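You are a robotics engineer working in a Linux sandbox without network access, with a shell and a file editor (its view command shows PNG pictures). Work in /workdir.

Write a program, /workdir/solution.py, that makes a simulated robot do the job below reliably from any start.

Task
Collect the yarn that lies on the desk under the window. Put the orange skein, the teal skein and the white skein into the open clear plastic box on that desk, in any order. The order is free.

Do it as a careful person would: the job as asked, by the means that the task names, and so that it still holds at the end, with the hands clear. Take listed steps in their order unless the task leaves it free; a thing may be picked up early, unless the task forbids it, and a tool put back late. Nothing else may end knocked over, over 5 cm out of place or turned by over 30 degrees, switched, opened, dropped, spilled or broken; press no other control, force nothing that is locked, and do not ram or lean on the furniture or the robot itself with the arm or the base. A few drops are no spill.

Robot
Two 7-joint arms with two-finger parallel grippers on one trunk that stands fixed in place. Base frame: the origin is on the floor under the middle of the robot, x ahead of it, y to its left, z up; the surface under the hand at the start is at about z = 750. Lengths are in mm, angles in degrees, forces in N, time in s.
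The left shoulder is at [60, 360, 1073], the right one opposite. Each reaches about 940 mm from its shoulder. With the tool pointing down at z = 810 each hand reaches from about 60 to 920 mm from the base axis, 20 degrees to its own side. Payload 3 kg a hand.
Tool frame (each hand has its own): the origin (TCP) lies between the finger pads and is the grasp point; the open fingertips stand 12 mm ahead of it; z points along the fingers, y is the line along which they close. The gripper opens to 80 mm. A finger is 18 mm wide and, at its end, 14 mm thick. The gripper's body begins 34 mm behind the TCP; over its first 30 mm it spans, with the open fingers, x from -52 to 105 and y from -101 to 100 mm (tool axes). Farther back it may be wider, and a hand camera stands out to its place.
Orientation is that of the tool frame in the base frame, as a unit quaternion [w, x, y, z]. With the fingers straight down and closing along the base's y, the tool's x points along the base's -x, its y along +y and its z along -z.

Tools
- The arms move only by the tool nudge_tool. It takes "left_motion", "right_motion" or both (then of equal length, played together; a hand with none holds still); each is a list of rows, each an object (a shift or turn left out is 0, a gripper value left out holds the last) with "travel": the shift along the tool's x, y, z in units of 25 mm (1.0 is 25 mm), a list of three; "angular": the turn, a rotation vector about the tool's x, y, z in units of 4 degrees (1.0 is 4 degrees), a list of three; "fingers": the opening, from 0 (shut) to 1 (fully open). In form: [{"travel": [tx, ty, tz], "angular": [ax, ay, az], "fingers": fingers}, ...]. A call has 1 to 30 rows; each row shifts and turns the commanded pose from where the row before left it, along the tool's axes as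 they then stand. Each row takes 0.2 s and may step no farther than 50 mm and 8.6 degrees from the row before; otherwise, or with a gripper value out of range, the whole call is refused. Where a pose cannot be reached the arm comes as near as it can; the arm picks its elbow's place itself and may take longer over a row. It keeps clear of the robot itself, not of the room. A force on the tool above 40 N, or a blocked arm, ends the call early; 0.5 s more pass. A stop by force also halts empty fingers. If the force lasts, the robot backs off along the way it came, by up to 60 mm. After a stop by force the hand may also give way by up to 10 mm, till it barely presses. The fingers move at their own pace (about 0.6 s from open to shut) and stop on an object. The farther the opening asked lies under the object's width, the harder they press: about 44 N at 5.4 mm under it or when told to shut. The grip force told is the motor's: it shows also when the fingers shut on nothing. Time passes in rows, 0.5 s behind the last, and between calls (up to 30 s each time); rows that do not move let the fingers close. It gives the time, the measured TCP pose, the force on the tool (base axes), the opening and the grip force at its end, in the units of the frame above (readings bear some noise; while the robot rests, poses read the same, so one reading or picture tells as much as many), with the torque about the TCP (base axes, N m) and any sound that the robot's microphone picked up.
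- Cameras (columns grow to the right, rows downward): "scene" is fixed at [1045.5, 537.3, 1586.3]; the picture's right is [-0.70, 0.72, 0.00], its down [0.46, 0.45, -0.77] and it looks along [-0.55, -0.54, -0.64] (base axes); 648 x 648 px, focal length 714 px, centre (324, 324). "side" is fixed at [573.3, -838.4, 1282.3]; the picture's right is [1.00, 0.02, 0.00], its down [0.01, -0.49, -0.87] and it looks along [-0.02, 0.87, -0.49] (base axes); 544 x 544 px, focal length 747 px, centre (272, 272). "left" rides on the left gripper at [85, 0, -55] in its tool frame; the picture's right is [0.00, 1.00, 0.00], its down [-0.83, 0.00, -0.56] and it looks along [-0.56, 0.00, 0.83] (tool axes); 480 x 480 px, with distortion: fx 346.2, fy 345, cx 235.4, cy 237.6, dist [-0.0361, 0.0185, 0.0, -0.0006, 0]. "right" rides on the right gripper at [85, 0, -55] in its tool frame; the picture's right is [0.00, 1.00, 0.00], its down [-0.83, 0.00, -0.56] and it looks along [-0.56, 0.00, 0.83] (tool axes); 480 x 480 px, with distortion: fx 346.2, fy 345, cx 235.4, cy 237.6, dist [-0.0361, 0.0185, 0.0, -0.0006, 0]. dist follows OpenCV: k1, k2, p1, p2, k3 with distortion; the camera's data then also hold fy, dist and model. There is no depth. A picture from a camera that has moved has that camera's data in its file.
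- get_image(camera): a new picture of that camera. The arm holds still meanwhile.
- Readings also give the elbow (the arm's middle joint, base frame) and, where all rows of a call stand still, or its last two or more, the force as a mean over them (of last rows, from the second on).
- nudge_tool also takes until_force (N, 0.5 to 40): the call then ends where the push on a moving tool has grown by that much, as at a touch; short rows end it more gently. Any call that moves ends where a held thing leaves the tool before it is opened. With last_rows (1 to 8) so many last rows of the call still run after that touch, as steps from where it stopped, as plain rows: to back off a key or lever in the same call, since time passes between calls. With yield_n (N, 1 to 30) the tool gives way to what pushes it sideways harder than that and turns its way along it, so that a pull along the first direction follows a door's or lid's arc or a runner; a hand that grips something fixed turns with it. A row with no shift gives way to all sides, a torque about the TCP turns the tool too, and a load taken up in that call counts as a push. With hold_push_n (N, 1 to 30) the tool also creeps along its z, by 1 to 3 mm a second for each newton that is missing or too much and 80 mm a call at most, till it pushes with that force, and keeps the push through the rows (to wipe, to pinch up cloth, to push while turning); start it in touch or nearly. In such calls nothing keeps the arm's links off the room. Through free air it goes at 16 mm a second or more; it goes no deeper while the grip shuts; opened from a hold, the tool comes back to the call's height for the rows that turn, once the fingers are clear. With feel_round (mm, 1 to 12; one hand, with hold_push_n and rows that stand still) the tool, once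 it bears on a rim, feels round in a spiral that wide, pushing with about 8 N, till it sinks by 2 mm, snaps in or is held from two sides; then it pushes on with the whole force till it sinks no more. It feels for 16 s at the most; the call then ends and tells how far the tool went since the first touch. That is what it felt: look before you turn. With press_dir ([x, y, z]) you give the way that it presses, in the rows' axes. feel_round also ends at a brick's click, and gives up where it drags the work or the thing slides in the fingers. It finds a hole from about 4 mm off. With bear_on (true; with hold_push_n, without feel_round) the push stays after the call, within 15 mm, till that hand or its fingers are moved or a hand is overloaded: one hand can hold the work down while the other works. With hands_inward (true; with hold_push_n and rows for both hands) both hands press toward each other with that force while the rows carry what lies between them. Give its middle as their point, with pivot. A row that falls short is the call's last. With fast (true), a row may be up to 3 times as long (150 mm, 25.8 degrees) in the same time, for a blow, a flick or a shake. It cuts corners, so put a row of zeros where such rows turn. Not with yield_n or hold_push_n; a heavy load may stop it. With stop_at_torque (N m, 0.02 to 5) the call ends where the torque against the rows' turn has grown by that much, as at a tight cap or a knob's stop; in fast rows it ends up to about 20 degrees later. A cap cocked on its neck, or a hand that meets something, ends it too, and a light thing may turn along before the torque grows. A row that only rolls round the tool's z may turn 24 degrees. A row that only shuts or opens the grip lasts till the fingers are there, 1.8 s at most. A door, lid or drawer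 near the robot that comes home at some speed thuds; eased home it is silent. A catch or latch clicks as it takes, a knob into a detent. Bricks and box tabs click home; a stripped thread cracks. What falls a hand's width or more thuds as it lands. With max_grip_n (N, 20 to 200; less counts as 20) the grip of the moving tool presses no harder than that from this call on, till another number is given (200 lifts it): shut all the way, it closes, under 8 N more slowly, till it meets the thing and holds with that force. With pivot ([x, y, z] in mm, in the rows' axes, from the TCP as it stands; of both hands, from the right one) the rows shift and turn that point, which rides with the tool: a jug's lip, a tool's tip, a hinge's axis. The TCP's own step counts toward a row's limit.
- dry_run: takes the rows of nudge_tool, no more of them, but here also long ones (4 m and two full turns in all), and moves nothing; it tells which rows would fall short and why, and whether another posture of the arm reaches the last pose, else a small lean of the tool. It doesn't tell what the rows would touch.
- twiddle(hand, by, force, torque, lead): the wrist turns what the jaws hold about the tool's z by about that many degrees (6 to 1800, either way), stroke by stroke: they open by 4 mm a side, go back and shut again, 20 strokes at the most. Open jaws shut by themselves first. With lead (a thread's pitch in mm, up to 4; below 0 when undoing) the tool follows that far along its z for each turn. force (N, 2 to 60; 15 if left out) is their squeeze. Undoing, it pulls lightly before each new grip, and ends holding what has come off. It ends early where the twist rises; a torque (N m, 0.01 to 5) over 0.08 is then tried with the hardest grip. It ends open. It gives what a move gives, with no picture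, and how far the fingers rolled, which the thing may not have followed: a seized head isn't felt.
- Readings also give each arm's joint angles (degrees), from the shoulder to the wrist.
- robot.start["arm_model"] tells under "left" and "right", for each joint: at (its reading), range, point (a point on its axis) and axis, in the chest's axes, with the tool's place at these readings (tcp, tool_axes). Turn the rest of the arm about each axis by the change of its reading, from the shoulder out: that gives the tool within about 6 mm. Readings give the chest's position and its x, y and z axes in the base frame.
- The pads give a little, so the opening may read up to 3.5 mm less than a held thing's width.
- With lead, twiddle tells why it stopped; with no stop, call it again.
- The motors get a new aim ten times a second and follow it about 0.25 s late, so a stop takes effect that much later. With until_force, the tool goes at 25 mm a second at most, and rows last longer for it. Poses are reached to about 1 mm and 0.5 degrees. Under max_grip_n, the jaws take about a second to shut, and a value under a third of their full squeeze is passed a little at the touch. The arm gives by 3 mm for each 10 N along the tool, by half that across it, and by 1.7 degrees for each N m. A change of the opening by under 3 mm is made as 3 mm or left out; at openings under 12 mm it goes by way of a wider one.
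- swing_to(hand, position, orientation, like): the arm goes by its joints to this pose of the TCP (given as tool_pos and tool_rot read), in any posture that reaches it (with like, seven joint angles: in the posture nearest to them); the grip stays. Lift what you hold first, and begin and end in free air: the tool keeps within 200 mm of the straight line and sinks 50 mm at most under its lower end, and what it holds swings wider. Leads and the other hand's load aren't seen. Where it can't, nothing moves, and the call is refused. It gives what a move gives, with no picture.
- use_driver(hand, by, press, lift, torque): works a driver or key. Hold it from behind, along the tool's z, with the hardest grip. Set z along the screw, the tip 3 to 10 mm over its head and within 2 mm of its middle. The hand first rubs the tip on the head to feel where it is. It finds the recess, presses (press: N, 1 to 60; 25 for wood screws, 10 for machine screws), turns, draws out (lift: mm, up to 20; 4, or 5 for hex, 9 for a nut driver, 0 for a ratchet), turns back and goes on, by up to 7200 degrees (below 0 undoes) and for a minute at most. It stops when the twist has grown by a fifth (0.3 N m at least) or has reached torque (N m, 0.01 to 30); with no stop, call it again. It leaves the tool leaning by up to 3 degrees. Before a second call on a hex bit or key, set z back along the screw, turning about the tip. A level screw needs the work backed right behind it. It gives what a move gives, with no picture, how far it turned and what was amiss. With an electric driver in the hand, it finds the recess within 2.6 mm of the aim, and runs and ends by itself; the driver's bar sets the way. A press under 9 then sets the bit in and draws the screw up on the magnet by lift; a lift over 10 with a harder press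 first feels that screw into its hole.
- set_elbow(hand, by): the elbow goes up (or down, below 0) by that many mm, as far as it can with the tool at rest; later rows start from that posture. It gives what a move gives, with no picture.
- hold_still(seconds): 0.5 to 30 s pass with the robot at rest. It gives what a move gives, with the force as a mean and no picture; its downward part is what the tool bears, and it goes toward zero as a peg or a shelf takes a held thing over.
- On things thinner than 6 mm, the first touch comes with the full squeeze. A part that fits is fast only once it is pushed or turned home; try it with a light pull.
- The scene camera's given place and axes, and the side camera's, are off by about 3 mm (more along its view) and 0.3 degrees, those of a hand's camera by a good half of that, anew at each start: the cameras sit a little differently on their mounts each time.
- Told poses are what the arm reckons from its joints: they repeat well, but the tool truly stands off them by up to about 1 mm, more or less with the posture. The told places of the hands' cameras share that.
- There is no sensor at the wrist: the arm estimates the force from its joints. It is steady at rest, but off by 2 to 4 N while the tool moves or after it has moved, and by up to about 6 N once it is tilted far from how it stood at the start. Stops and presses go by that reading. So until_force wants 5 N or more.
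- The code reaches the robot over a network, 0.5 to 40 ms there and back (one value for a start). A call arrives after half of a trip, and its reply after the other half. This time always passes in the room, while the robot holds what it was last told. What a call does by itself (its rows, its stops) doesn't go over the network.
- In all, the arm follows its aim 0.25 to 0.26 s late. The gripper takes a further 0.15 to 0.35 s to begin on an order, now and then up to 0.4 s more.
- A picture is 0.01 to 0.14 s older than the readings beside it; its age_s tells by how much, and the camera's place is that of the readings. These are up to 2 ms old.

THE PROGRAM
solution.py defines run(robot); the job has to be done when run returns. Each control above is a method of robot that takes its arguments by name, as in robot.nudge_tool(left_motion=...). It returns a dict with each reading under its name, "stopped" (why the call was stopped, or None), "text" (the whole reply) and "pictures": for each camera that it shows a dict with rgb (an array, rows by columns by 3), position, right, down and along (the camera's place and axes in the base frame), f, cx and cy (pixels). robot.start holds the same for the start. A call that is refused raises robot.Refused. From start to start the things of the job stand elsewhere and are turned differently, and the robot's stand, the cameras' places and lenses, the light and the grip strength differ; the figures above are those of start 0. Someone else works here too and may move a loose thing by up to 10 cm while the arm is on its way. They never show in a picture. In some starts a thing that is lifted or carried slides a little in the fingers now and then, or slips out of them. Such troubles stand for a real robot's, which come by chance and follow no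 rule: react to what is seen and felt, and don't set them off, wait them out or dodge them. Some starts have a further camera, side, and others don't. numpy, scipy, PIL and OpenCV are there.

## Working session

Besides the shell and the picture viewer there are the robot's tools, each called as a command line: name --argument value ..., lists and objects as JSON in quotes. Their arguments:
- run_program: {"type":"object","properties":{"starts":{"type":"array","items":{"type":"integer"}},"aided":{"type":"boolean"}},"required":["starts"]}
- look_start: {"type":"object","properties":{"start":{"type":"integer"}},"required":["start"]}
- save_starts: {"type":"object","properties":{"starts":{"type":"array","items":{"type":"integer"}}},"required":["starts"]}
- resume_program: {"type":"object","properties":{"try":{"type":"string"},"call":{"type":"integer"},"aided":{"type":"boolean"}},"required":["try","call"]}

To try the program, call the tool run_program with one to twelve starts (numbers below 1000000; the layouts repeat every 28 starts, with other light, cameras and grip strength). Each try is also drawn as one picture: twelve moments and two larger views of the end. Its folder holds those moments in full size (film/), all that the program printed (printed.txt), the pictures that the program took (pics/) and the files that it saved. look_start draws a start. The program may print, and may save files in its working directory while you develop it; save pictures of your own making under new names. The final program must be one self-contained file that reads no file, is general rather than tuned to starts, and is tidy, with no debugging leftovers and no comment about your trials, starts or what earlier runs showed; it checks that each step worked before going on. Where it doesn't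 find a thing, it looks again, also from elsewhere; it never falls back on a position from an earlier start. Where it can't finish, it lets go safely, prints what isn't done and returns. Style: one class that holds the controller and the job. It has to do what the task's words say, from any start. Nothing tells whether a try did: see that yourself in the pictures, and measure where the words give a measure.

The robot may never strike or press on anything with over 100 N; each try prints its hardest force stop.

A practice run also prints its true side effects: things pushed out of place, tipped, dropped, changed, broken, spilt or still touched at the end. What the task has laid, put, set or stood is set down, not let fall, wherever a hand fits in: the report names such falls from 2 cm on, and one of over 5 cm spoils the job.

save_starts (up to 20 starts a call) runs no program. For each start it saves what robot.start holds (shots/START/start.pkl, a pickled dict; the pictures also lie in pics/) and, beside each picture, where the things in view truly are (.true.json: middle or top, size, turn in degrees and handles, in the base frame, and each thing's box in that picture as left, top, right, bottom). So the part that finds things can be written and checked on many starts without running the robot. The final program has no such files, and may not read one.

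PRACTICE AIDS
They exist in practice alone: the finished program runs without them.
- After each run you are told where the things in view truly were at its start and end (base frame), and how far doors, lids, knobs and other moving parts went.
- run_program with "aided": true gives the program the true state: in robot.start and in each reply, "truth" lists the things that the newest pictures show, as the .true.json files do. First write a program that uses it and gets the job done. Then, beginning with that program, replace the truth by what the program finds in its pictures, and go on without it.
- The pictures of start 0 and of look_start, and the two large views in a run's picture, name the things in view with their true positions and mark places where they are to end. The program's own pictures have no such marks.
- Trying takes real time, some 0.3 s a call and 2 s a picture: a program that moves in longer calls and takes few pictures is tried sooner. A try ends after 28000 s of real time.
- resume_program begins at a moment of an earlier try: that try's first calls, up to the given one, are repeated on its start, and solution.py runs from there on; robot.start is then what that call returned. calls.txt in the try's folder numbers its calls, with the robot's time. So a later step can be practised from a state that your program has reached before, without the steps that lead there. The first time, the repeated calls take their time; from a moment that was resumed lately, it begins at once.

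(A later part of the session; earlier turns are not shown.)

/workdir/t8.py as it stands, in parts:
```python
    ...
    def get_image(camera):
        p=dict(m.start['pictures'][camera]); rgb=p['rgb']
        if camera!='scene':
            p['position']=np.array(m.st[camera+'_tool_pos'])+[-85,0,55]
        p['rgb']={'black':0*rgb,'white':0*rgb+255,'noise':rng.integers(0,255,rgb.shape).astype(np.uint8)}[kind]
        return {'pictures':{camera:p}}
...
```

run_program --starts '[166,167,168,169,208,237,300,1004,2013,5003,7011,9019]'

```text
start 166: the program ran to its end; ended at 335 s after 156 calls; force stops 0; side effects: none; picture: runs/034_start166/film.png
truly, at the start (base frame, mm): yarn skein middle [664.0, -188.0, 787.0], turned 177.0 degrees; yarn box middle [658.0, 322.0, 830.0], turned 177.0 degrees; yarn skein middle [626.0, 43.0, 787.0], turned 171.0 degrees; yarn skein middle [700.0, -60.0, 787.0], turned 0.0 degrees; webcam shutter middle [913.0, 127.0, 1173.0], slid to 0.0 (shut 0.0, open 22.0)
truly, at the end (base frame, mm): yarn skein middle [644.0, 333.0, 791.0], turned -3.0 degrees; yarn box middle [658.0, 324.0, 830.0], turned 177.0 degrees; yarn skein middle [693.0, 432.0, 791.0], turned 177.0 degrees; yarn skein middle [670.0, 218.0, 791.0], turned -3.0 degrees
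truly, parts that move: webcam shutter slides from 0 (shut) to 22 (open) mm: 0 at the start, 0 to 0 on the way, 0 at the end; sale computer power button slides from 0 (shut) to 2 (open) mm: -0 at the start, -0 to -0 on the way, -0 at the end; calculator plus key slides from 0 (shut) to 2 (open) mm: -0 at the start, -0 to -0 on the way, -0 at the end; calculator minus key slides from 0 (shut) to 2 (open) mm: -0 at the start, -0 to -0 on the way, -0 at the end; calculator times key slides from 0 (shut) to 2 (open) mm: -0 at the start, -0 to -0 on the way, -0 at the end; calculator equals key slides from 0 (shut) to 2 (open) mm: -0 at the start, -0 to -0 on the way, -0 at the end; calculator slash key slides from 0 (shut) to 2 (open) mm: -0 at the start, -0 to -0 on the way, -0 at the end; calculator three key slides from 0 (shut) to 2 (open) mm: -0 at the start, -0 to -0 on the way, -0 at the end
All yarn is in the box.

start 167: the program ran to its end; ended at 401 s after 192 calls; force stops 0; side effects: none; picture: runs/034_start167/film.png
truly, at the start (base frame, mm): yarn skein middle [680.0, -255.0, 787.0], turned 1.0 degrees; yarn box middle [670.0, 290.0, 830.0], turned 0.0 degrees; yarn skein middle [659.0, 35.0, 787.0], turned -69.0 degrees; yarn skein middle [710.0, -131.0, 787.0], turned 17.0 degrees; webcam shutter middle [913.0, 77.0, 1173.0], slid to 0.0 (shut 0.0, open 22.0)
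truly, at the end (base frame, mm): yarn skein middle [685.0, 290.0, 791.0], turned 0.0 degrees; yarn box middle [670.0, 290.0, 830.0], turned 0.0 degrees; yarn skein middle [657.0, 395.0, 791.0], turned 0.0 degrees; yarn skein middle [657.0, 184.0, 791.0], turned 178.0 degrees
truly, parts that move: webcam shutter slides from 0 (shut) to 22 (open) mm: 0 at the start, 0 to 0 on the way, 0 at the end; sale computer power button slides from 0 (shut) to 2 (open) mm: -0 at the start, -0 to -0 on the way, -0 at the end; calculator plus key slides from 0 (shut) to 2 (open) mm: -0 at the start, -0 to -0 on the way, -0 at the end; calculator minus key slides from 0 (shut) to 2 (open) mm: -0 at the start, -0 to -0 on the way, -0 at the end; calculator times key slides from 0 (shut) to 2 (open) mm: -0 at the start, -0 to -0 on the way, -0 at the end; calculator slash key slides from 0 (shut) to 2 (open) mm: -0 at the start, -0 to -0 on the way, -0 at the end; calculator equals key slides from 0 (shut) to 2 (open) mm: -0 at the start, -0 to -0 on the way, -0 at the end; calculator three key slides from 0 (shut) to 2 (open) mm: -0 at the start, -0 to -0 on the way, -0 at the end
All yarn is in the box.

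start 168: the program ran to its end; ended at 448 s after 214 calls; force stops 0; side effects: none; picture: runs/034_start168/film.png
truly, at the start (base frame, mm): yarn skein middle [643.0, -322.0, 787.0], turned -180.0 degrees; yarn box middle [634.0, 250.0, 830.0], turned -176.0 degrees; yarn skein middle [755.0, -29.0, 787.0], turned -85.0 degrees; yarn skein middle [594.0, -169.0, 787.0], turned 68.0 degrees; webcam shutter middle [913.0, 28.0, 1173.0], slid to 0.0 (shut 0.0, open 22.0); sale computer middle [964.0, 16.0, 967.0], turned -103.0 degrees; calculator plus key middle [841.0, 218.0, 764.0], slid to -0.0 (shut 0.0, open 2.0)
truly, at the end (base frame, mm): yarn skein middle [649.0, 254.0, 791.0], turned -177.0 degrees; yarn box middle [634.0, 250.0, 830.0], turned -176.0 degrees; yarn skein middle [646.0, 359.0, 791.0], turned 3.0 degrees; yarn skein middle [658.0, 148.0, 791.0], turned -177.0 degrees
truly, parts that move: webcam shutter slides from 0 (shut) to 22 (open) mm: 0 at the start, 0 to 0 on the way, 0 at the end; calculator plus key slides from 0 (shut) to 2 (open) mm: -0 at the start, -0 to -0 on the way, -0 at the end; sale computer power button slides from 0 (shut) to 2 (open) mm: -0 at the start, -0 to -0 on the way, -0 at the end; calculator minus key slides from 0 (shut) to 2 (open) mm: -0 at the start, -0 to -0 on the way, -0 at the end; calculator times key slides from 0 (shut) to 2 (open) mm: -0 at the start, -0 to -0 on the way, -0 at the end; calculator slash key slides from 0 (shut) to 2 (open) mm: -0 at the start, -0 to -0 on the way, -0 at the end; calculator equals key slides from 0 (shut) to 2 (open) mm: -0 at the start, -0 to -0 on the way, -0 at the end; calculator three key slides from 0 (shut) to 2 (open)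 mm: -0 at the start, -0 to -0 on the way, -0 at the end
All yarn is in the box.

start 169: the program ran to its end; ended at 336 s after 160 calls; force stops 0; side effects: none; picture: runs/034_start169/film.png
truly, at the start (base frame, mm): yarn skein middle [591.0, -209.0, 787.0], turned 177.0 degrees; yarn box middle [642.0, 297.0, 830.0], turned 168.0 degrees; yarn skein middle [708.0, 43.0, 787.0], turned 31.0 degrees; yarn skein middle [632.0, -107.0, 787.0], turned 170.0 degrees; webcam shutter middle [913.0, 77.0, 1173.0], slid to 0.0 (shut 0.0, open 22.0)
truly, at the end (base frame, mm): yarn skein middle [678.0, 398.0, 791.0], turned 168.0 degrees; yarn box middle [642.0, 297.0, 830.0], turned 168.0 degrees; yarn skein middle [627.0, 299.0, 791.0], turned 168.0 degrees; yarn skein middle [639.0, 191.0, 791.0], turned 169.0 degrees
truly, parts that move: webcam shutter slides from 0 (shut) to 22 (open) mm: 0 at the start, 0 to 0 on the way, 0 at the end; sale computer power button slides from 0 (shut) to 2 (open) mm: -0 at the start, -0 to -0 on the way, -0 at the end; calculator plus key slides from 0 (shut) to 2 (open) mm: -0 at the start, -0 to -0 on the way, -0 at the end; calculator equals key slides from 0 (shut) to 2 (open) mm: -0 at the start, -0 to -0 on the way, -0 at the end; calculator zero key slides from 0 (shut) to 2 (open) mm: -0 at the start, -0 to -0 on the way, -0 at the end; calculator clear key slides from 0 (shut) to 2 (open) mm: -0 at the start, -0 to -0 on the way, -0 at the end; calculator minus key slides from 0 (shut) to 2 (open) mm: -0 at the start, -0 to -0 on the way, -0 at the end; calculator three key slides from 0 (shut) to 2 (open) mm: -0 at the start, -0 to -0 on the way, -0 at the end
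All yarn is in the box.

start 208: the program ran to its end; ended at 470 s after 222 calls; force stops 0; side effects: none; picture: runs/034_start208/film.png
truly, at the start (base frame, mm): yarn skein middle [648.0, -223.0, 787.0], turned -177.0 degrees; yarn box middle [670.0, 340.0, 830.0], turned 0.0 degrees; yarn skein middle [594.0, 128.0, 787.0], turned 5.0 degrees; yarn skein middle [721.0, -30.0, 787.0], turned -64.0 degrees; webcam shutter middle [913.0, 127.0, 1173.0], slid to 0.0 (shut 0.0, open 22.0); sale computer middle [964.0, 116.0, 967.0], turned -103.0 degrees; calculator plus key middle [842.0, 318.0, 764.0], slid to -0.0 (shut 0.0, open 2.0); calculator equals key middle [850.0, 342.0, 764.0], slid to -0.0 (shut 0.0, open 2.0); calculator minus key middle [863.0, 310.0, 764.0], slid to -0.0 (shut 0.0, open 2.0); calculator zero key middle [859.0, 365.0, 764.0], slid to -0.0 (shut 0.0, open 2.0); calculator three key middle [872.0, 334.0, 764.0], slid to -0.0 (shut 0.0, open 2.0)
truly, at the end (base frame, mm): yarn skein middle [660.0, 239.0, 791.0], turned -1.0 degrees; yarn box middle [670.0, 341.0, 830.0], turned 0.0 degrees; yarn skein middle [685.0, 349.0, 791.0], turned 0.0 degrees; yarn skein middle [687.0, 450.0, 791.0], turned 0.0 degrees
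truly, parts that move: webcam shutter slides from 0 (shut) to 22 (open) mm: 0 at the start, 0 to 0 on the way, 0 at the end; calculator plus key slides from 0 (shut) to 2 (open) mm: -0 at the start, -0 to -0 on the way, -0 at the end; calculator equals key slides from 0 (shut) to 2 (open) mm: -0 at the start, -0 to -0 on the way, -0 at the end; calculator minus key slides from 0 (shut) to 2 (open) mm: -0 at the start, -0 to -0 on the way, -0 at the end; calculator zero key slides from 0 (shut) to 2 (open) mm: -0 at the start, -0 to -0 on the way, -0 at the end; calculator three key slides from 0 (shut) to 2 (open) mm: -0 at the start, -0 to -0 on the way, -0 at the end; sale computer power button slides from 0 (shut) to 2 (open) mm: -0 at the start, -0 to -0 on the way, -0 at the end; calculator times key slides from 0 (shut) to 2 (open) mm: -0 at the start, -0 to -0 on the way, -0 at the end
Setback: the teal skein is not where it was
All yarn is in the box.

start 237: the program ran to its end; ended at 505 s after 232 calls; force stops 0; side effects: none; picture: runs/034_start237/film.png
truly, at the start (base frame, mm): yarn skein middle [647.0, -263.0, 787.0], turned 164.0 degrees; yarn box middle [670.0, 290.0, 830.0], turned 0.0 degrees; yarn skein middle [599.0, 28.0, 787.0], turned -142.0 degrees; yarn skein middle [717.0, -119.0, 787.0], turned -171.0 degrees; webcam shutter middle [913.0, 77.0, 1173.0], slid to 0.0 (shut 0.0, open 22.0); memo pad middle [762.0, -477.0, 818.0], turned -95.0 degrees; tablet case middle [761.0, -479.0, 810.0], turned -97.0 degrees; pocket folder middle [761.0, -484.0, 797.0], turned -96.0 degrees
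truly, at the end (base frame, mm): yarn skein middle [684.0, 286.0, 791.0], turned -1.0 degrees; yarn box middle [669.0, 285.0, 830.0], turned -1.0 degrees; yarn skein middle [697.0, 391.0, 791.0], turned 179.0 degrees; yarn skein middle [683.0, 180.0, 791.0], turned 180.0 degrees
truly, parts that move: webcam shutter slides from 0 (shut) to 22 (open) mm: 0 at the start, 0 to 0 on the way, 0 at the end; sale computer power button slides from 0 (shut) to 2 (open) mm: -0 at the start, -0 to -0 on the way, -0 at the end; calculator plus key slides from 0 (shut) to 2 (open) mm: -0 at the start, -0 to -0 on the way, -0 at the end; calculator minus key slides from 0 (shut) to 2 (open) mm: -0 at the start, -0 to -0 on the way, -0 at the end; calculator times key slides from 0 (shut) to 2 (open) mm: -0 at the start, -0 to -0 on the way, -0 at the end; calculator equals key slides from 0 (shut) to 2 (open) mm: -0 at the start, -0 to -0 on the way, -0 at the end; calculator three key slides from 0 (shut) to 2 (open) mm: -0 at the start, -0 to -0 on the way, -0 at the end; calculator slash key slides from 0 (shut) to 2 (open) mm: -0 at the start, -0 to -0 on the way, -0 at the end
Setback: met something on the way down with the teal skein
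All yarn is in the box.

start 300: the program ran to its end; ended at 600 s after 286 calls; force stops 0; side effects: none; picture: runs/034_start300/film.png
truly, at the start (base frame, mm): yarn skein middle [700.0, -250.0, 787.0], turned 0.0 degrees; yarn box middle [670.0, 290.0, 830.0], turned 0.0 degrees; yarn skein middle [660.0, -13.0, 787.0], turned 0.0 degrees; yarn skein middle [707.0, -161.0, 787.0], turned 180.0 degrees; webcam shutter middle [913.0, 77.0, 1173.0], slid to 0.0 (shut 0.0, open 22.0)
truly, at the end (base frame, mm): yarn skein middle [685.0, 291.0, 791.0], turned 0.0 degrees; yarn box middle [670.0, 290.0, 830.0], turned 0.0 degrees; yarn skein middle [691.0, 396.0, 791.0], turned -1.0 degrees; yarn skein middle [661.0, 183.0, 791.0], turned -179.0 degrees
truly, parts that move: webcam shutter slides from 0 (shut) to 22 (open) mm: 0 at the start, 0 to 0 on the way, 0 at the end; sale computer power button slides from 0 (shut) to 2 (open) mm: -0 at the start, -0 to -0 on the way, -0 at the end; calculator plus key slides from 0 (shut) to 2 (open) mm: -0 at the start, -0 to -0 on the way, -0 at the end; calculator minus key slides from 0 (shut) to 2 (open) mm: -0 at the start, -0 to -0 on the way, -0 at the end; calculator times key slides from 0 (shut) to 2 (open) mm: -0 at the start, -0 to -0 on the way, -0 at the end; calculator slash key slides from 0 (shut) to 2 (open) mm: -0 at the start, -0 to -0 on the way, -0 at the end; calculator equals key slides from 0 (shut) to 2 (open) mm: -0 at the start, -0 to -0 on the way, -0 at the end; calculator three key slides from 0 (shut) to 2 (open) mm: -0 at the start, -0 to -0 on the way, -0 at the end
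Setback: met something on the way down with the teal skein
Setback: the skein slipped from the left hand
Setback: the skein slipped from the left hand
All yarn is in the box.

start 1004: the program ran to its end; ended at 418 s after 192 calls; force stops 0; side effects: none; picture: runs/034_start1004/film.png
truly, at the start (base frame, mm): yarn skein middle [655.0, -219.0, 787.0], turned 176.0 degrees; yarn box middle [670.0, 340.0, 830.0], turned 0.0 degrees; yarn skein middle [701.0, 78.0, 787.0], turned 20.0 degrees; yarn skein middle [594.0, -70.0, 787.0], turned 13.0 degrees; webcam shutter middle [913.0, 127.0, 1173.0], slid to 0.0 (shut 0.0, open 22.0); sale computer middle [964.0, 116.0, 967.0], turned -103.0 degrees
truly, at the end (base frame, mm): yarn skein middle [685.0, 340.0, 791.0], turned -180.0 degrees; yarn box middle [670.0, 340.0, 830.0], turned 0.0 degrees; yarn skein middle [656.0, 237.0, 791.0], turned 179.0 degrees; yarn skein middle [687.0, 447.0, 791.0], turned 0.0 degrees
truly, parts that move: webcam shutter slides from 0 (shut) to 22 (open) mm: 0 at the start, 0 to 0 on the way, 0 at the end; sale computer power button slides from 0 (shut) to 2 (open) mm: -0 at the start, -0 to -0 on the way, -0 at the end; calculator plus key slides from 0 (shut) to 2 (open) mm: -0 at the start, -0 to -0 on the way, -0 at the end; calculator equals key slides from 0 (shut) to 2 (open) mm: -0 at the start, -0 to -0 on the way, -0 at the end; calculator zero key slides from 0 (shut) to 2 (open) mm: -0 at the start, -0 to -0 on the way, -0 at the end; calculator clear key slides from 0 (shut) to 2 (open) mm: -0 at the start, -0 to -0 on the way, -0 at the end; calculator minus key slides from 0 (shut) to 2 (open) mm: -0 at the start, -0 to -0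 on the way, -0 at the end; calculator three key slides from 0 (shut) to 2 (open) mm: -0 at the start, -0 to -0 on the way, -0 at the end
All yarn is in the box.

start 2013: the program ran to its end; ended at 609 s after 290 calls; force stops 0; side effects: none; picture: runs/034_start2013/film.png
truly, at the start (base frame, mm): yarn skein middle [740.0, -317.0, 787.0], turned 175.0 degrees; yarn box middle [634.0, 288.0, 830.0], turned 1.0 degrees; yarn skein middle [600.0, -23.0, 787.0], turned -96.0 degrees; yarn skein middle [711.0, -125.0, 787.0], turned 84.0 degrees; webcam shutter middle [913.0, 27.0, 1173.0], slid to 0.0 (shut 0.0, open 22.0)
truly, at the end (base frame, mm): yarn skein middle [650.0, 289.0, 791.0], turned -179.0 degrees; yarn box middle [634.0, 288.0, 830.0], turned 1.0 degrees; yarn skein middle [644.0, 394.0, 791.0], turned 0.0 degrees; yarn skein middle [653.0, 185.0, 791.0], turned 1.0 degrees
truly, parts that move: webcam shutter slides from 0 (shut) to 22 (open) mm: 0 at the start, 0 to 0 on the way, 0 at the end; sale computer power button slides from 0 (shut) to 2 (open) mm: -0 at the start, -0 to -0 on the way, -0 at the end; calculator plus key slides from 0 (shut) to 2 (open) mm: -0 at the start, -0 to -0 on the way, -0 at the end; calculator minus key slides from 0 (shut) to 2 (open) mm: -0 at the start, -0 to -0 on the way, -0 at the end; calculator times key slides from 0 (shut) to 2 (open) mm: -0 at the start, -0 to -0 on the way, -0 at the end; calculator equals key slides from 0 (shut) to 2 (open) mm: -0 at the start, -0 to -0 on the way, -0 at the end; calculator three key slides from 0 (shut) to 2 (open) mm: -0 at the start, -0 to -0 on the way, -0 at the end; calculator slash key slides from 0 (shut) to 2 (open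) mm: -0 at the start, -0 to -0 on the way, -0 at the end
Setback: the orange skein is not where it was
Setback: met something on the way down with the orange skein
Setback: the skein slipped from the left hand
All yarn is in the box.

start 5003: the program ran to its end; ended at 468 s after 226 calls; force stops 0; side effects: none; picture: runs/034_start5003/film.png
truly, at the start (base frame, mm): yarn skein middle [624.0, -265.0, 787.0], turned 8.0 degrees; yarn box middle [647.0, 262.0, 830.0], turned 8.0 degrees; yarn skein middle [637.0, 9.0, 787.0], turned 167.0 degrees; yarn skein middle [700.0, -110.0, 787.0], turned 0.0 degrees; webcam shutter middle [913.0, 78.0, 1173.0], slid to 0.0 (shut 0.0, open 22.0); sale computer middle [964.0, 66.0, 967.0], turned -103.0 degrees; sale computer power button middle [875.0, -139.0, 839.0], slid to -0.0 (shut 0.0, open 2.0)
truly, at the end (base frame, mm): yarn skein middle [680.0, 160.0, 791.0], turned 8.0 degrees; yarn box middle [647.0, 262.0, 830.0], turned 8.0 degrees; yarn skein middle [663.0, 265.0, 791.0], turned -172.0 degrees; yarn skein middle [660.0, 371.0, 791.0], turned 7.0 degrees
truly, parts that move: webcam shutter slides from 0 (shut) to 22 (open) mm: 0 at the start, 0 to 0 on the way, 0 at the end; sale computer power button slides from 0 (shut) to 2 (open) mm: -0 at the start, -0 to -0 on the way, -0 at the end; calculator minus key slides from 0 (shut) to 2 (open) mm: -0 at the start, -0 to -0 on the way, -0 at the end; calculator times key slides from 0 (shut) to 2 (open) mm: -0 at the start, -0 to -0 on the way, -0 at the end; calculator slash key slides from 0 (shut) to 2 (open) mm: -0 at the start, -0 to -0 on the way, -0 at the end; calculator three key slides from 0 (shut) to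 2 (open) mm: -0 at the start, -0 to -0 on the way, -0 at the end; calculator six key slides from 0 (shut) to 2 (open) mm: -0 at the start, -0 to -0 on the way, -0 at the end; calculator five key slides from 0 (shut) to 2 (open) mm: -0 at the start, -0 to -0 on the way, -0 at the end
All yarn is in the box.

start 7011: the program ran to its end; ended at 491 s after 236 calls; force stops 0; side effects: none; picture: runs/034_start7011/film.png
truly, at the start (base frame, mm): yarn skein middle [725.0, -196.0, 787.0], turned 175.0 degrees; yarn box middle [720.0, 340.0, 830.0], turned 0.0 degrees; yarn skein middle [730.0, 80.0, 787.0], turned 0.0 degrees; yarn skein middle [678.0, -56.0, 787.0], turned -141.0 degrees; sale computer power button middle [925.0, -89.0, 839.0], slid to -0.0 (shut 0.0, open 2.0); memo pad middle [812.0, -427.0, 818.0], turned -95.0 degrees; tablet case middle [811.0, -429.0, 810.0], turned -97.0 degrees; pocket folder middle [811.0, -434.0, 797.0], turned -96.0 degrees; webcam shutter middle [963.0, 127.0, 1173.0], slid to 0.0 (shut 0.0, open 22.0); day planner middle [817.0, -428.0, 781.0], turned -99.0 degrees
truly, at the end (base frame, mm): yarn skein middle [739.0, 236.0, 791.0], turned -180.0 degrees; yarn box middle [720.0, 340.0, 830.0], turned 0.0 degrees; yarn skein middle [736.0, 340.0, 791.0], turned 0.0 degrees; yarn skein middle [738.0, 446.0, 791.0], turned 179.0 degrees
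truly, parts that move: sale computer power button slides from 0 (shut) to 2 (open) mm: -0 at the start, -0 to -0 on the way, -0 at the end; webcam shutter slides from 0 (shut) to 22 (open) mm: 0 at the start, 0 to 0 on the way, 0 at the end; calculator plus key slides from 0 (shut) to 2 (open) mm: -0 at the start, -0 to -0 on the way, -0 at the end; calculator minus key slides from 0 (shut) to 2 (open) mm: -0 at the start, -0 to -0 on the way, -0 at the end; calculator times key slides from 0 (shut) to 2 (open) mm: -0 at the start, -0 to -0 on the way, -0 at the end; calculator equals key slides from 0 (shut) to 2 (open) mm: -0 at the start, -0 to -0 on the way, -0 at the end; calculator zero key slides from 0 (shut) to 2 (open) mm: -0 at the start, -0 to -0 on the way, -0 at the end; calculator clear key slides from 0 (shut) to 2 (open) mm: -0 at the start, -0 to -0 on the way, -0 at the end
Setback: the white skein is not where it was
All yarn is in the box.

start 9019: the program ran to its end; ended at 571 s after 269 calls; force stops 0; side effects: none; picture: runs/034_start9019/film.png
truly, at the start (base frame, mm): yarn skein middle [609.0, -264.0, 787.0], turned 0.0 degrees; yarn box middle [670.0, 290.0, 830.0], turned 0.0 degrees; yarn skein middle [701.0, 52.0, 787.0], turned 20.0 degrees; yarn skein middle [716.0, -129.0, 787.0], turned 26.0 degrees; webcam shutter middle [913.0, 78.0, 1173.0], slid to 0.0 (shut 0.0, open 22.0); memo pad middle [763.0, -477.0, 818.0], turned -95.0 degrees; tablet case middle [761.0, -478.0, 810.0], turned -97.0 degrees; pocket folder middle [762.0, -484.0, 797.0], turned -96.0 degrees
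truly, at the end (base frame, mm): yarn skein middle [684.0, 187.0, 791.0], turned 180.0 degrees; yarn box middle [670.0, 290.0, 830.0], turned 0.0 degrees; yarn skein middle [656.0, 291.0, 791.0], turned 180.0 degrees; yarn skein middle [683.0, 396.0, 791.0], turned 0.0 degrees
truly, parts that move: webcam shutter slides from 0 (shut) to 22 (open) mm: 0 at the start, 0 to 0 on the way, 0 at the end; sale computer power button slides from 0 (shut) to 2 (open) mm: -0 at the start, -0 to -0 on the way, -0 at the end; calculator minus key slides from 0 (shut) to 2 (open) mm: -0 at the start, -0 to -0 on the way, -0 at the end; calculator plus key slides from 0 (shut) to 2 (open) mm: -0 at the start, -0 to -0 on the way, -0 at the end; calculator times key slides from 0 (shut) to 2 (open) mm: -0 at the start, -0 to -0 on the way, -0 at the end; calculator slash key slides from 0 (shut) to 2 (open) mm: -0 at the start, -0 to -0 on the way, -0 at the end; calculator six key slides from 0 (shut) to 2 (open) mm: -0 at the start, -0 to -0 on the way, -0 at the end; calculator three key slides from 0 (shut) to 2 (open) mm: -0 at the start, -0 to -0 on the way, -0 at the end
Setback: the teal skein is not where it was
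All yarn is in the box.
```

```bash
cd /workdir && md5sum solution.py runs/034_start237/solution.py && cat mp.py && ls runs/034_start237/film && python - <<'E'
import glob,json
from PIL import Image
# end views of all twelve tries
ds=['166','167','168','169','208','237','300','1004','2013','5003','7011','9019']
W=Image.new('RGB',(4*330,3*330))
for i,s in enumerate(ds):
    im=Image.open(f'runs/034_start{s}/film.png').convert('RGB'); w,h=im.size
    W.paste(im.crop((0,h-400,w//2,h)).crop((120,0,520,400)).resize((330,330)),(i%4*330,i//4*330))
W.save('ends.png')
for s in ('237','300','2013'):
    print(s,[l.split()[0]+'@'+l.split()[1] for l in open(f'runs/034_start{s}/calls.txt') if 'get_image' in l][:0], [f.split('/')[-1][:3] for f in sorted(glob.glob(f'runs/034_start{s}/pics/*scene.png'))])
E
```

```text
89eedf1b30df365b8cf2717e29246fb4  solution.py
89eedf1b30df365b8cf2717e29246fb4  runs/034_start237/solution.py
import sys,cv2,numpy as np,glob
def mp(files,out,sz=400,cols=4):
    ims=[]
    for f in files:
        im=cv2.resize(cv2.imread(f),(sz,sz),interpolation=cv2.INTER_AREA); cv2.putText(im,f.split('/')[-1][:-4],(5,18),0,.55,(0,255,255),2); ims.append(im)
    while len(ims)%cols: ims.append(np.zeros_like(ims[0]))
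    cv2.imwrite(out,np.vstack([np.hstack(ims[i:i+cols]) for i in range(0,len(ims),cols)]))
if __name__=='__main__': mp(sys.argv[4:],sys.argv[1],int(sys.argv[2]),int(sys.argv[3]))
00_0s.png
01_35s.png
02_62s.png
03_93s.png
04_115s.png
05_154s.png
06_178s.png
07_233s.png
08_280s.png
09_353s.png
10_434s.png
11_505s.png
237 [] ['000', '036', '061', '105', '149', '171', '209', '247']
300 [] ['000', '035', '060', '089', '130', '208', '230', '268', '304']
2013 [] ['000', '064', '114', '138', '178', '214', '236', '275', '311']
```

View /workdir/ends.png

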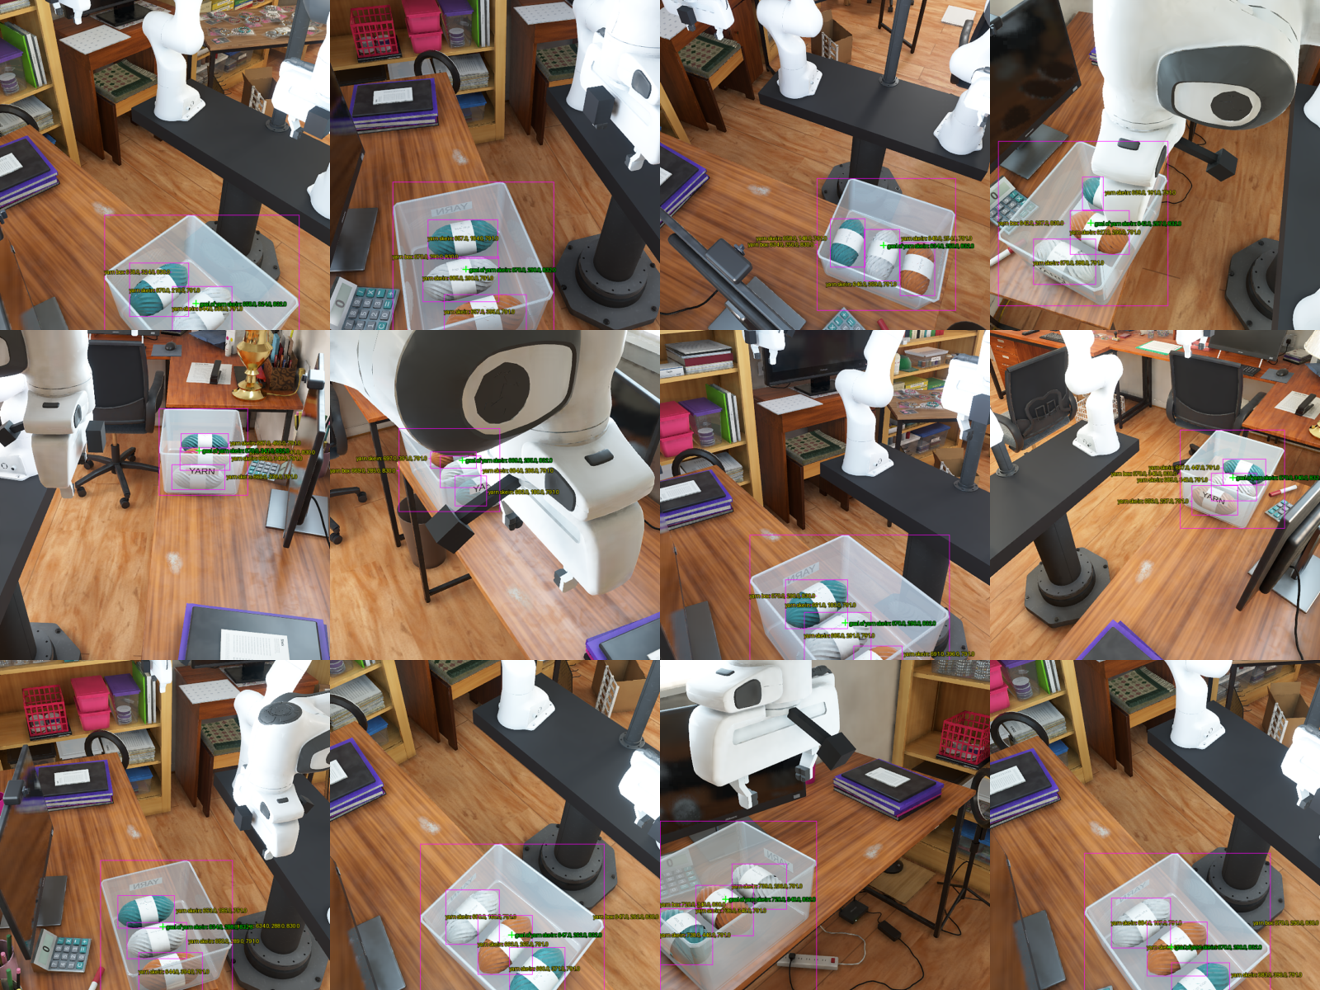

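```bash
cd /workdir && for s in 237 300 2013; do echo == $s; python - <<E
import glob,json,re
L=[l.split() for l in open('runs/034_start$s/calls.txt') if re.match(r'\d',l)]
fs=[f for f in sorted(glob.glob('runs/034_start$s/pics/*.png')) if '/000_' not in f]
I=[i for i,l in enumerate(L) if l[-1]=='get_image']
for f,i in zip(fs,I):
    if 'scene' in f:
        j=next((k for k in I if k>i),len(L)-1)
        print(f[-13:-10],'call',L[i][0],' '.join((l[3][0]+'%.1f'%(float(l[1])-float(p[1]))) for p,l in zip(L[i:j],L[i+1:j]))[:130])
E
done
```

```text
== 237
036 call 30 n2.0 n6.5 n5.2 n1.5 n1.5 n1.4 h1.5 n1.6 h1.0
061 call 50 n7.2 n5.9 n1.3 n4.6 n0.7 n1.3 n1.4 h1.5 n1.5 n1.6 h1.0
105 call 85 n1.9 n4.6 n1.0 h1.5 n1.7 n5.6 n6.5 n4.2 n1.1 n1.4 n1.5 n5.5 n1.7 h1.1
149 call 123 n1.9 n6.5 n5.1 n1.5 n1.4 n1.3 h1.5 n1.6 h1.0
171 call 143 n7.2 n6.0 n1.3 n4.5 n0.8 n1.3 n1.3 h1.6 n1.5 n1.5 h1.1
209 call 178 n2.0 n6.5 n5.3 n1.3 n1.6 n1.3 h1.5 n3.0 h1.0
247 call 213 n1.9 n6.5 n5.2 n1.3 n1.3 n1.4 h1.5 n1.5 h1.1
== 300
035 call 29 n2.1 n6.5 n5.3 n1.5 n1.4 n1.3 h1.5 n1.6 h1.0
060 call 49 n7.2 n6.0 n1.3 n4.3 n0.8 n1.3 n1.3 h1.6 n1.7 n1.6 h1.0
089 call 72 n7.2 n4.5 n2.4 n0.7 n1.1 n1.4 h1.5 n1.6 n3.3 h1.0
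130 call 106 n2.0 n6.5 n1.1 n1.2 h1.5 n1.0 n1.7 n6.0 h2.0 h1.6 n1.5 n5.8 n1.5 h1.0
208 call 176 n1.9 n6.6 n3.5 n1.1 n1.4 n1.1 n1.4 h1.5 n1.7 h1.0
230 call 197 n7.2 n5.9 n1.3 n4.4 n0.7 n1.4 n1.3 h1.5 n1.8 n1.5 h1.1
268 call 232 n1.9 n6.6 n3.5 n1.1 n1.4 n1.3 n1.3 h1.6 n2.9 h1.1
304 call 266 n1.9 n6.6 n5.1 n1.4 n1.3 n1.4 h1.5 n1.5 h1.1
== 2013
064 call 51 n2.0 n5.4 n1.1 h1.5 n0.8 n1.7 n3.4 n6.5 n2.9 h2.0 h1.6 n1.1 n1.6 n4.1 n1.8 h1.0
114 call 91 n1.9 n6.6 n3.3 n1.0 n1.4 n1.1 n1.4 h1.5 n1.6 h1.0
138 call 112 n7.1 n6.0 n1.3 n4.4 n0.7 n1.4 n1.3 h1.6 n1.5 n1.5 h1.1
178 call 147 n2.0 n6.5 n5.3 n1.6 n1.5 n1.4 h1.5 n2.8 h1.0
214 call 180 n1.9 n6.6 n3.6 n1.0 n1.4 n1.1 n1.4 h1.5 n1.6 h1.0
236 call 201 n7.1 n6.0 n1.7 n4.4 n0.7 n1.4 n1.3 h1.6 n1.5 n1.6 h1.0
275 call 237 n1.9 n6.6 n5.2 n1.5 n1.7 n1.4 h1.5 n2.8 h1.0
311 call 271 n2.1 n6.6 n5.2 n1.5 n1.6 n1.3 h1.6 n1.5 h1.0
```

```bash
cd /workdir && python mp.py m.png 440 3 runs/034_start237/pics/105_scene.png runs/034_start300/pics/130_scene.png runs/034_start2013/pics/064_scene.png; ls runs/034_start2013/film runs/034_start300/film | tr '\n' ' '; grep -n "^\(85\|87\|88\) " runs/034_start237/calls.txt; grep -n "^\(51\|53\|54\) " runs/034_start2013/calls.txt; grep -n "^\(106\|109\|110\) " runs/034_start300/calls.txt
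```

```text
runs/034_start2013/film: 00_0s.png 01_34s.png 02_79s.png 03_100s.png 04_128s.png 05_187s.png 06_224s.png 07_304s.png 08_365s.png 09_440s.png 10_567s.png 11_609s.png  runs/034_start300/film: 00_0s.png 01_34s.png 02_62s.png 03_103s.png 04_132s.png 05_168s.png 06_214s.png 07_252s.png 08_314s.png 09_432s.png 10_511s.png 11_600s.png 85:85 177.6 s get_image
87:87 184.1 s nudge_tool
88:88 185.1 s nudge_tool
51:51 99.5 s get_image
53:53 106.9 s nudge_tool
54:54 108.0 s nudge_tool
106:106 225.5 s get_image
109:109 235.1 s nudge_tool
110:110 236.3 s nudge_tool
```

View /workdir/m.png

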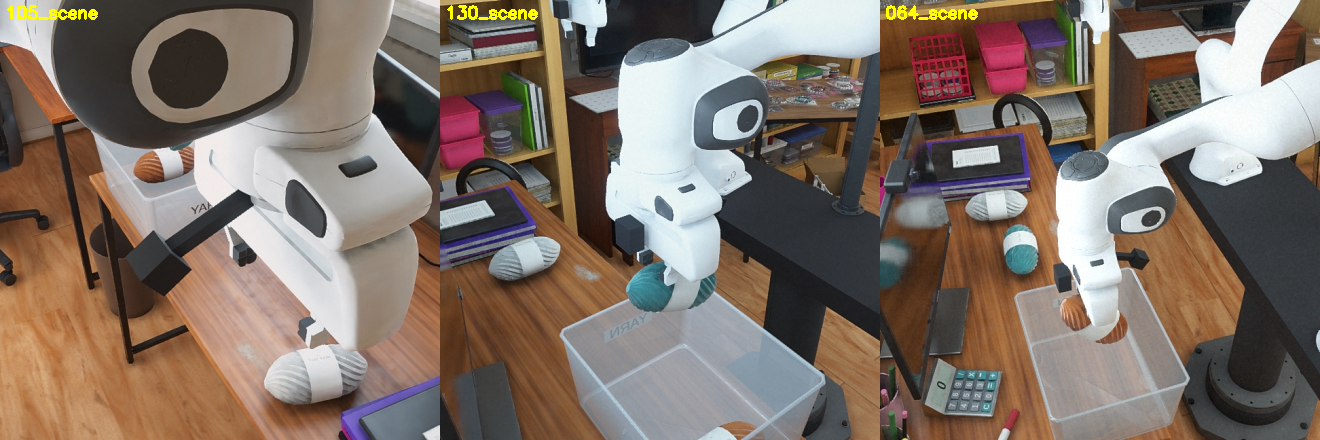

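```bash
cd /workdir && cp solution.py final_034.py && cat > solution.py <<'E'
def run(robot):
    s=robot.start
    print('stop:',(s.get('stopped') or '')[:70],'| tcp',s['left_tool_pos'],'rot',s['left_tool_rot'],'F',s['left_wrist_force'],'w',s['left_gripper_width'],s['left_gripper_force'])
    r=robot.get_image(camera='left'); r=robot.get_image(camera='scene')
    t=r.get('truth'); t=t['things'] if isinstance(t,dict) else t
    for a in t or []:
        if a['name'].startswith('yarn'): print(a['name'],a['centre'],'yaw',a['yaw'],'tilt',a.get('tilt'))
E
```

```text
(no output)
```

resume_program --try "034_start237" --call 87 --aided true

```text
start 237: the program ran to its end; ended at 184 s after 2 calls; force stops 0; side effects: yarn skein is still touched; picture: runs/035_start237/film.png
truly, at the start (base frame, mm): yarn skein middle [647.0, -263.0, 787.0], turned 164.0 degrees; yarn box middle [670.0, 290.0, 830.0], turned 0.0 degrees; yarn skein middle [599.0, 28.0, 787.0], turned -142.0 degrees; yarn skein middle [717.0, -119.0, 787.0], turned -171.0 degrees; webcam shutter middle [913.0, 77.0, 1173.0], slid to 0.0 (shut 0.0, open 22.0); memo pad middle [762.0, -477.0, 818.0], turned -95.0 degrees; tablet case middle [761.0, -479.0, 810.0], turned -97.0 degrees; pocket folder middle [761.0, -484.0, 797.0], turned -96.0 degrees
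truly, at the end (base frame, mm): yarn skein middle [647.0, -263.0, 787.0], turned 164.0 degrees; yarn box middle [670.0, 290.0, 830.0], turned 0.0 degrees; yarn skein middle [697.0, 396.0, 791.0], turned 180.0 degrees; yarn skein middle [697.0, 256.0, 842.0], turned 0.0 degrees; calculator plus key middle [841.0, 268.0, 764.0], slid to -0.0 (shut 0.0, open 2.0); calculator equals key middle [850.0, 292.0, 764.0], slid to -0.0 (shut 0.0, open 2.0); calculator minus key middle [863.0, 260.0, 764.0], slid to -0.0 (shut 0.0, open 2.0); calculator zero key middle [859.0, 315.0, 764.0], slid to -0.0 (shut 0.0, open 2.0); calculator three key middle [872.0, 284.0, 764.0], slid to -0.0 (shut 0.0, open 2.0); calculator times key middle [885.0, 252.0, 764.0], slid to -0.0 (shut 0.0, open 2.0); calculator two key middle [880.0, 307.0, 764.0], slid to -0.0 (shut 0.0, open 2.0); calculator five key middle [902.0, 299.0, 764.0], slid to -0.0 (shut 0.0, open 2.0); calculator slash key middle [906.0, 244.0, 764.0], slid to -0.0 (shut 0.0, open 2.0); calculator four key middle [910.0, 323.0, 764.0], slid to -0.0 (shut 0.0, open 2.0); marker middle [850.0, 415.0, 757.0], turned -125.0 degrees; calculator middle [905.0, 285.0, 772.0], turned -110.0 degrees
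truly, parts that move: webcam shutter slides from 0 (shut) to 22 (open) mm: 0 at the start, 0 to 0 on the way, 0 at the end; sale computer power button slides from 0 (shut) to 2 (open) mm: -0 at the start, -0 to -0 on the way, -0 at the end; calculator plus key slides from 0 (shut) to 2 (open) mm: -0 at the start, -0 to -0 on the way, -0 at the end; calculator minus key slides from 0 (shut) to 2 (open) mm: -0 at the start, -0 to -0 on the way, -0 at the end; calculator times key slides from 0 (shut) to 2 (open) mm: -0 at the start, -0 to -0 on the way, -0 at the end; calculator equals key slides from 0 (shut) to 2 (open) mm: -0 at the start, -0 to -0 on the way, -0 at the end; calculator three key slides from 0 (shut) to 2 (open) mm: -0 at the start, -0 to -0 on the way, -0 at the end; calculator slash key slides from 0 (shut) to 2 (open) mm: -0 at the start, -0 to -0 on the way, -0 at the end
stop: stopped in row 21 (left hand): the force on the tool changed by as muc | tcp [696.6, 255.4, 913.8] rot [0.001, 0.004, 1.0, 0.003] F [-0.8, 0.3, 1.9] w 43.5 20.3
yarn skein [647.0, -263.0, 787.0] yaw 164.0 tilt 0
yarn box [670.0, 290.0, 830.0] yaw 0.0 tilt 0
yarn skein [697.0, 396.0, 791.0] yaw 180.0 tilt 0
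yarn skein [698.0, 256.0, 842.0] yaw 0.0 tilt 59
```

resume_program --try "034_start2013" --call 53 --aided true

```text
start 2013: the program ran to its end; ended at 107 s after 2 calls; force stops 0; side effects: yarn skein is still touched; picture: runs/036_start2013/film.png
truly, at the start (base frame, mm): yarn skein middle [740.0, -317.0, 787.0], turned 175.0 degrees; yarn box middle [634.0, 288.0, 830.0], turned 1.0 degrees; yarn skein middle [600.0, -23.0, 787.0], turned -96.0 degrees; yarn skein middle [711.0, -125.0, 787.0], turned 84.0 degrees; webcam shutter middle [913.0, 27.0, 1173.0], slid to 0.0 (shut 0.0, open 22.0)
truly, at the end (base frame, mm): yarn skein middle [740.0, -317.0, 787.0], turned 175.0 degrees; yarn box middle [634.0, 288.0, 830.0], turned 1.0 degrees; yarn skein middle [648.0, 326.0, 840.0], turned -2.0 degrees; yarn skein middle [711.0, -125.0, 787.0], turned 84.0 degrees; marker middle [850.0, 365.0, 757.0], turned -125.0 degrees; calculator zero key middle [859.0, 265.0, 764.0], slid to -0.0 (shut 0.0, open 2.0); calculator equals key middle [850.0, 242.0, 764.0], slid to -0.0 (shut 0.0, open 2.0); calculator clear key middle [867.0, 289.0, 764.0], slid to -0.0 (shut 0.0, open 2.0); calculator plus key middle [841.0, 218.0, 764.0], slid to -0.0 (shut 0.0, open 2.0); calculator two key middle [880.0, 257.0, 764.0], slid to -0.0 (shut 0.0, open 2.0); calculator three key middle [872.0, 234.0, 764.0], slid to -0.0 (shut 0.0, open 2.0); calculator one key middle [889.0, 281.0, 764.0], slid to -0.0 (shut 0.0, open 2.0); calculator minus key middle [863.0, 210.0, 764.0], slid to -0.0 (shut 0.0, open 2.0); calculator five key middle [902.0, 249.0, 764.0], slid to -0.0 (shut 0.0, open 2.0); calculator six key middle [893.0, 226.0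, 764.0], slid to -0.0 (shut 0.0, open 2.0); calculator four key middle [910.0, 273.0, 764.0], slid to -0.0 (shut 0.0, open 2.0)
truly, parts that move: webcam shutter slides from 0 (shut) to 22 (open) mm: 0 at the start, 0 to 0 on the way, 0 at the end; sale computer power button slides from 0 (shut) to 2 (open) mm: -0 at the start, -0 to -0 on the way, -0 at the end; calculator plus key slides from 0 (shut) to 2 (open) mm: -0 at the start, -0 to -0 on the way, -0 at the end; calculator minus key slides from 0 (shut) to 2 (open) mm: -0 at the start, -0 to -0 on the way, -0 at the end; calculator times key slides from 0 (shut) to 2 (open) mm: -0 at the start, -0 to -0 on the way, -0 at the end; calculator equals key slides from 0 (shut) to 2 (open) mm: -0 at the start, -0 to -0 on the way, -0 at the end; calculator three key slides from 0 (shut) to 2 (open) mm: -0 at the start, -0 to -0 on the way, -0 at the end; calculator slash key slides from 0 (shut) to 2 (open) mm: -0 at the start, -0 to -0 on the way, -0 at the end
stop: stopped in row 24 (left hand): the force on the tool changed by as muc | tcp [662.3, 323.7, 900.7] rot [0.002, -0.007, 1.0, 0.0] F [-0.7, 2.2, -1.8] w 41.3 24.2
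yarn skein [740.0, -317.0, 787.0] yaw 175.0 tilt 0
yarn box [634.0, 288.0, 830.0] yaw 1.0 tilt 0
yarn skein [648.0, 326.0, 840.0] yaw -2.0 tilt 50
yarn skein [711.0, -125.0, 787.0] yaw 84.0 tilt 0
```

resume_program --try "034_start300" --call 109 --aided true

```text
start 300: the program ran to its end; ended at 235 s after 2 calls; force stops 0; side effects: yarn skein is still touched; picture: runs/037_start300/film.png
truly, at the start (base frame, mm): yarn skein middle [700.0, -250.0, 787.0], turned 0.0 degrees; yarn box middle [670.0, 290.0, 830.0], turned 0.0 degrees; yarn skein middle [660.0, -13.0, 787.0], turned 0.0 degrees; yarn skein middle [707.0, -161.0, 787.0], turned 180.0 degrees; webcam shutter middle [913.0, 77.0, 1173.0], slid to 0.0 (shut 0.0, open 22.0)
truly, at the end (base frame, mm): yarn skein middle [700.0, -250.0, 787.0], turned 0.0 degrees; yarn box middle [670.0, 290.0, 830.0], turned 0.0 degrees; yarn skein middle [691.0, 396.0, 791.0], turned -1.0 degrees; yarn skein middle [667.0, 256.0, 819.0], turned 0.0 degrees; calculator equals key middle [850.0, 292.0, 764.0], slid to -0.0 (shut 0.0, open 2.0); calculator three key middle [872.0, 284.0, 764.0], slid to -0.0 (shut 0.0, open 2.0); calculator times key middle [885.0, 252.0, 764.0], slid to -0.0 (shut 0.0, open 2.0); calculator two key middle [880.0, 307.0, 764.0], slid to -0.0 (shut 0.0, open 2.0); calculator six key middle [893.0, 276.0, 764.0], slid to -0.0 (shut 0.0, open 2.0); calculator five key middle [902.0, 299.0, 764.0], slid to -0.0 (shut 0.0, open 2.0); calculator slash key middle [906.0, 244.0, 764.0], slid to -0.0 (shut 0.0, open 2.0); calculator nine key middle [915.0, 268.0, 764.0], slid to -0.0 (shut 0.0, open 2.0); calculator four key middle [910.0, 323.0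, 764.0], slid to -0.0 (shut 0.0, open 2.0); marker middle [850.0, 415.0, 757.0], turned -125.0 degrees; calculator middle [905.0, 285.0, 772.0], turned -110.0 degrees; calculator eight key middle [923.0, 291.0, 764.0], slid to -0.0 (shut 0.0, open 2.0)
truly, parts that move: webcam shutter slides from 0 (shut) to 22 (open) mm: 0 at the start, 0 to 0 on the way, 0 at the end; sale computer power button slides from 0 (shut) to 2 (open) mm: -0 at the start, -0 to -0 on the way, -0 at the end; calculator plus key slides from 0 (shut) to 2 (open) mm: -0 at the start, -0 to -0 on the way, -0 at the end; calculator minus key slides from 0 (shut) to 2 (open) mm: -0 at the start, -0 to -0 on the way, -0 at the end; calculator times key slides from 0 (shut) to 2 (open) mm: -0 at the start, -0 to -0 on the way, -0 at the end; calculator slash key slides from 0 (shut) to 2 (open) mm: -0 at the start, -0 to -0 on the way, -0 at the end; calculator equals key slides from 0 (shut) to 2 (open) mm: -0 at the start, -0 to -0 on the way, -0 at the end; calculator three key slides from 0 (shut) to 2 (open) mm: -0 at the start, -0 to -0 on the way, -0 at the end
stop: stopped in row 3 (left hand): the force on the tool changed by as much | tcp [699.2, 256.0, 871.3] rot [-0.003, 0.002, 1.0, 0.001] F [0.8, -2.1, 0.6] w 39.4 40.2
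yarn skein [700.0, -250.0, 787.0] yaw 0.0 tilt 0
yarn box [670.0, 290.0, 830.0] yaw 0.0 tilt 0
yarn skein [691.0, 396.0, 791.0] yaw -1.0 tilt 0
yarn skein [667.0, 256.0, 819.0] yaw 0.0 tilt 22
```

```bash
cd /workdir && cp final_034.py solution.py && md5sum solution.py && ls runs | tail -3
```

```text
89eedf1b30df365b8cf2717e29246fb4  solution.py
035_start237
036_start2013
037_start300
```

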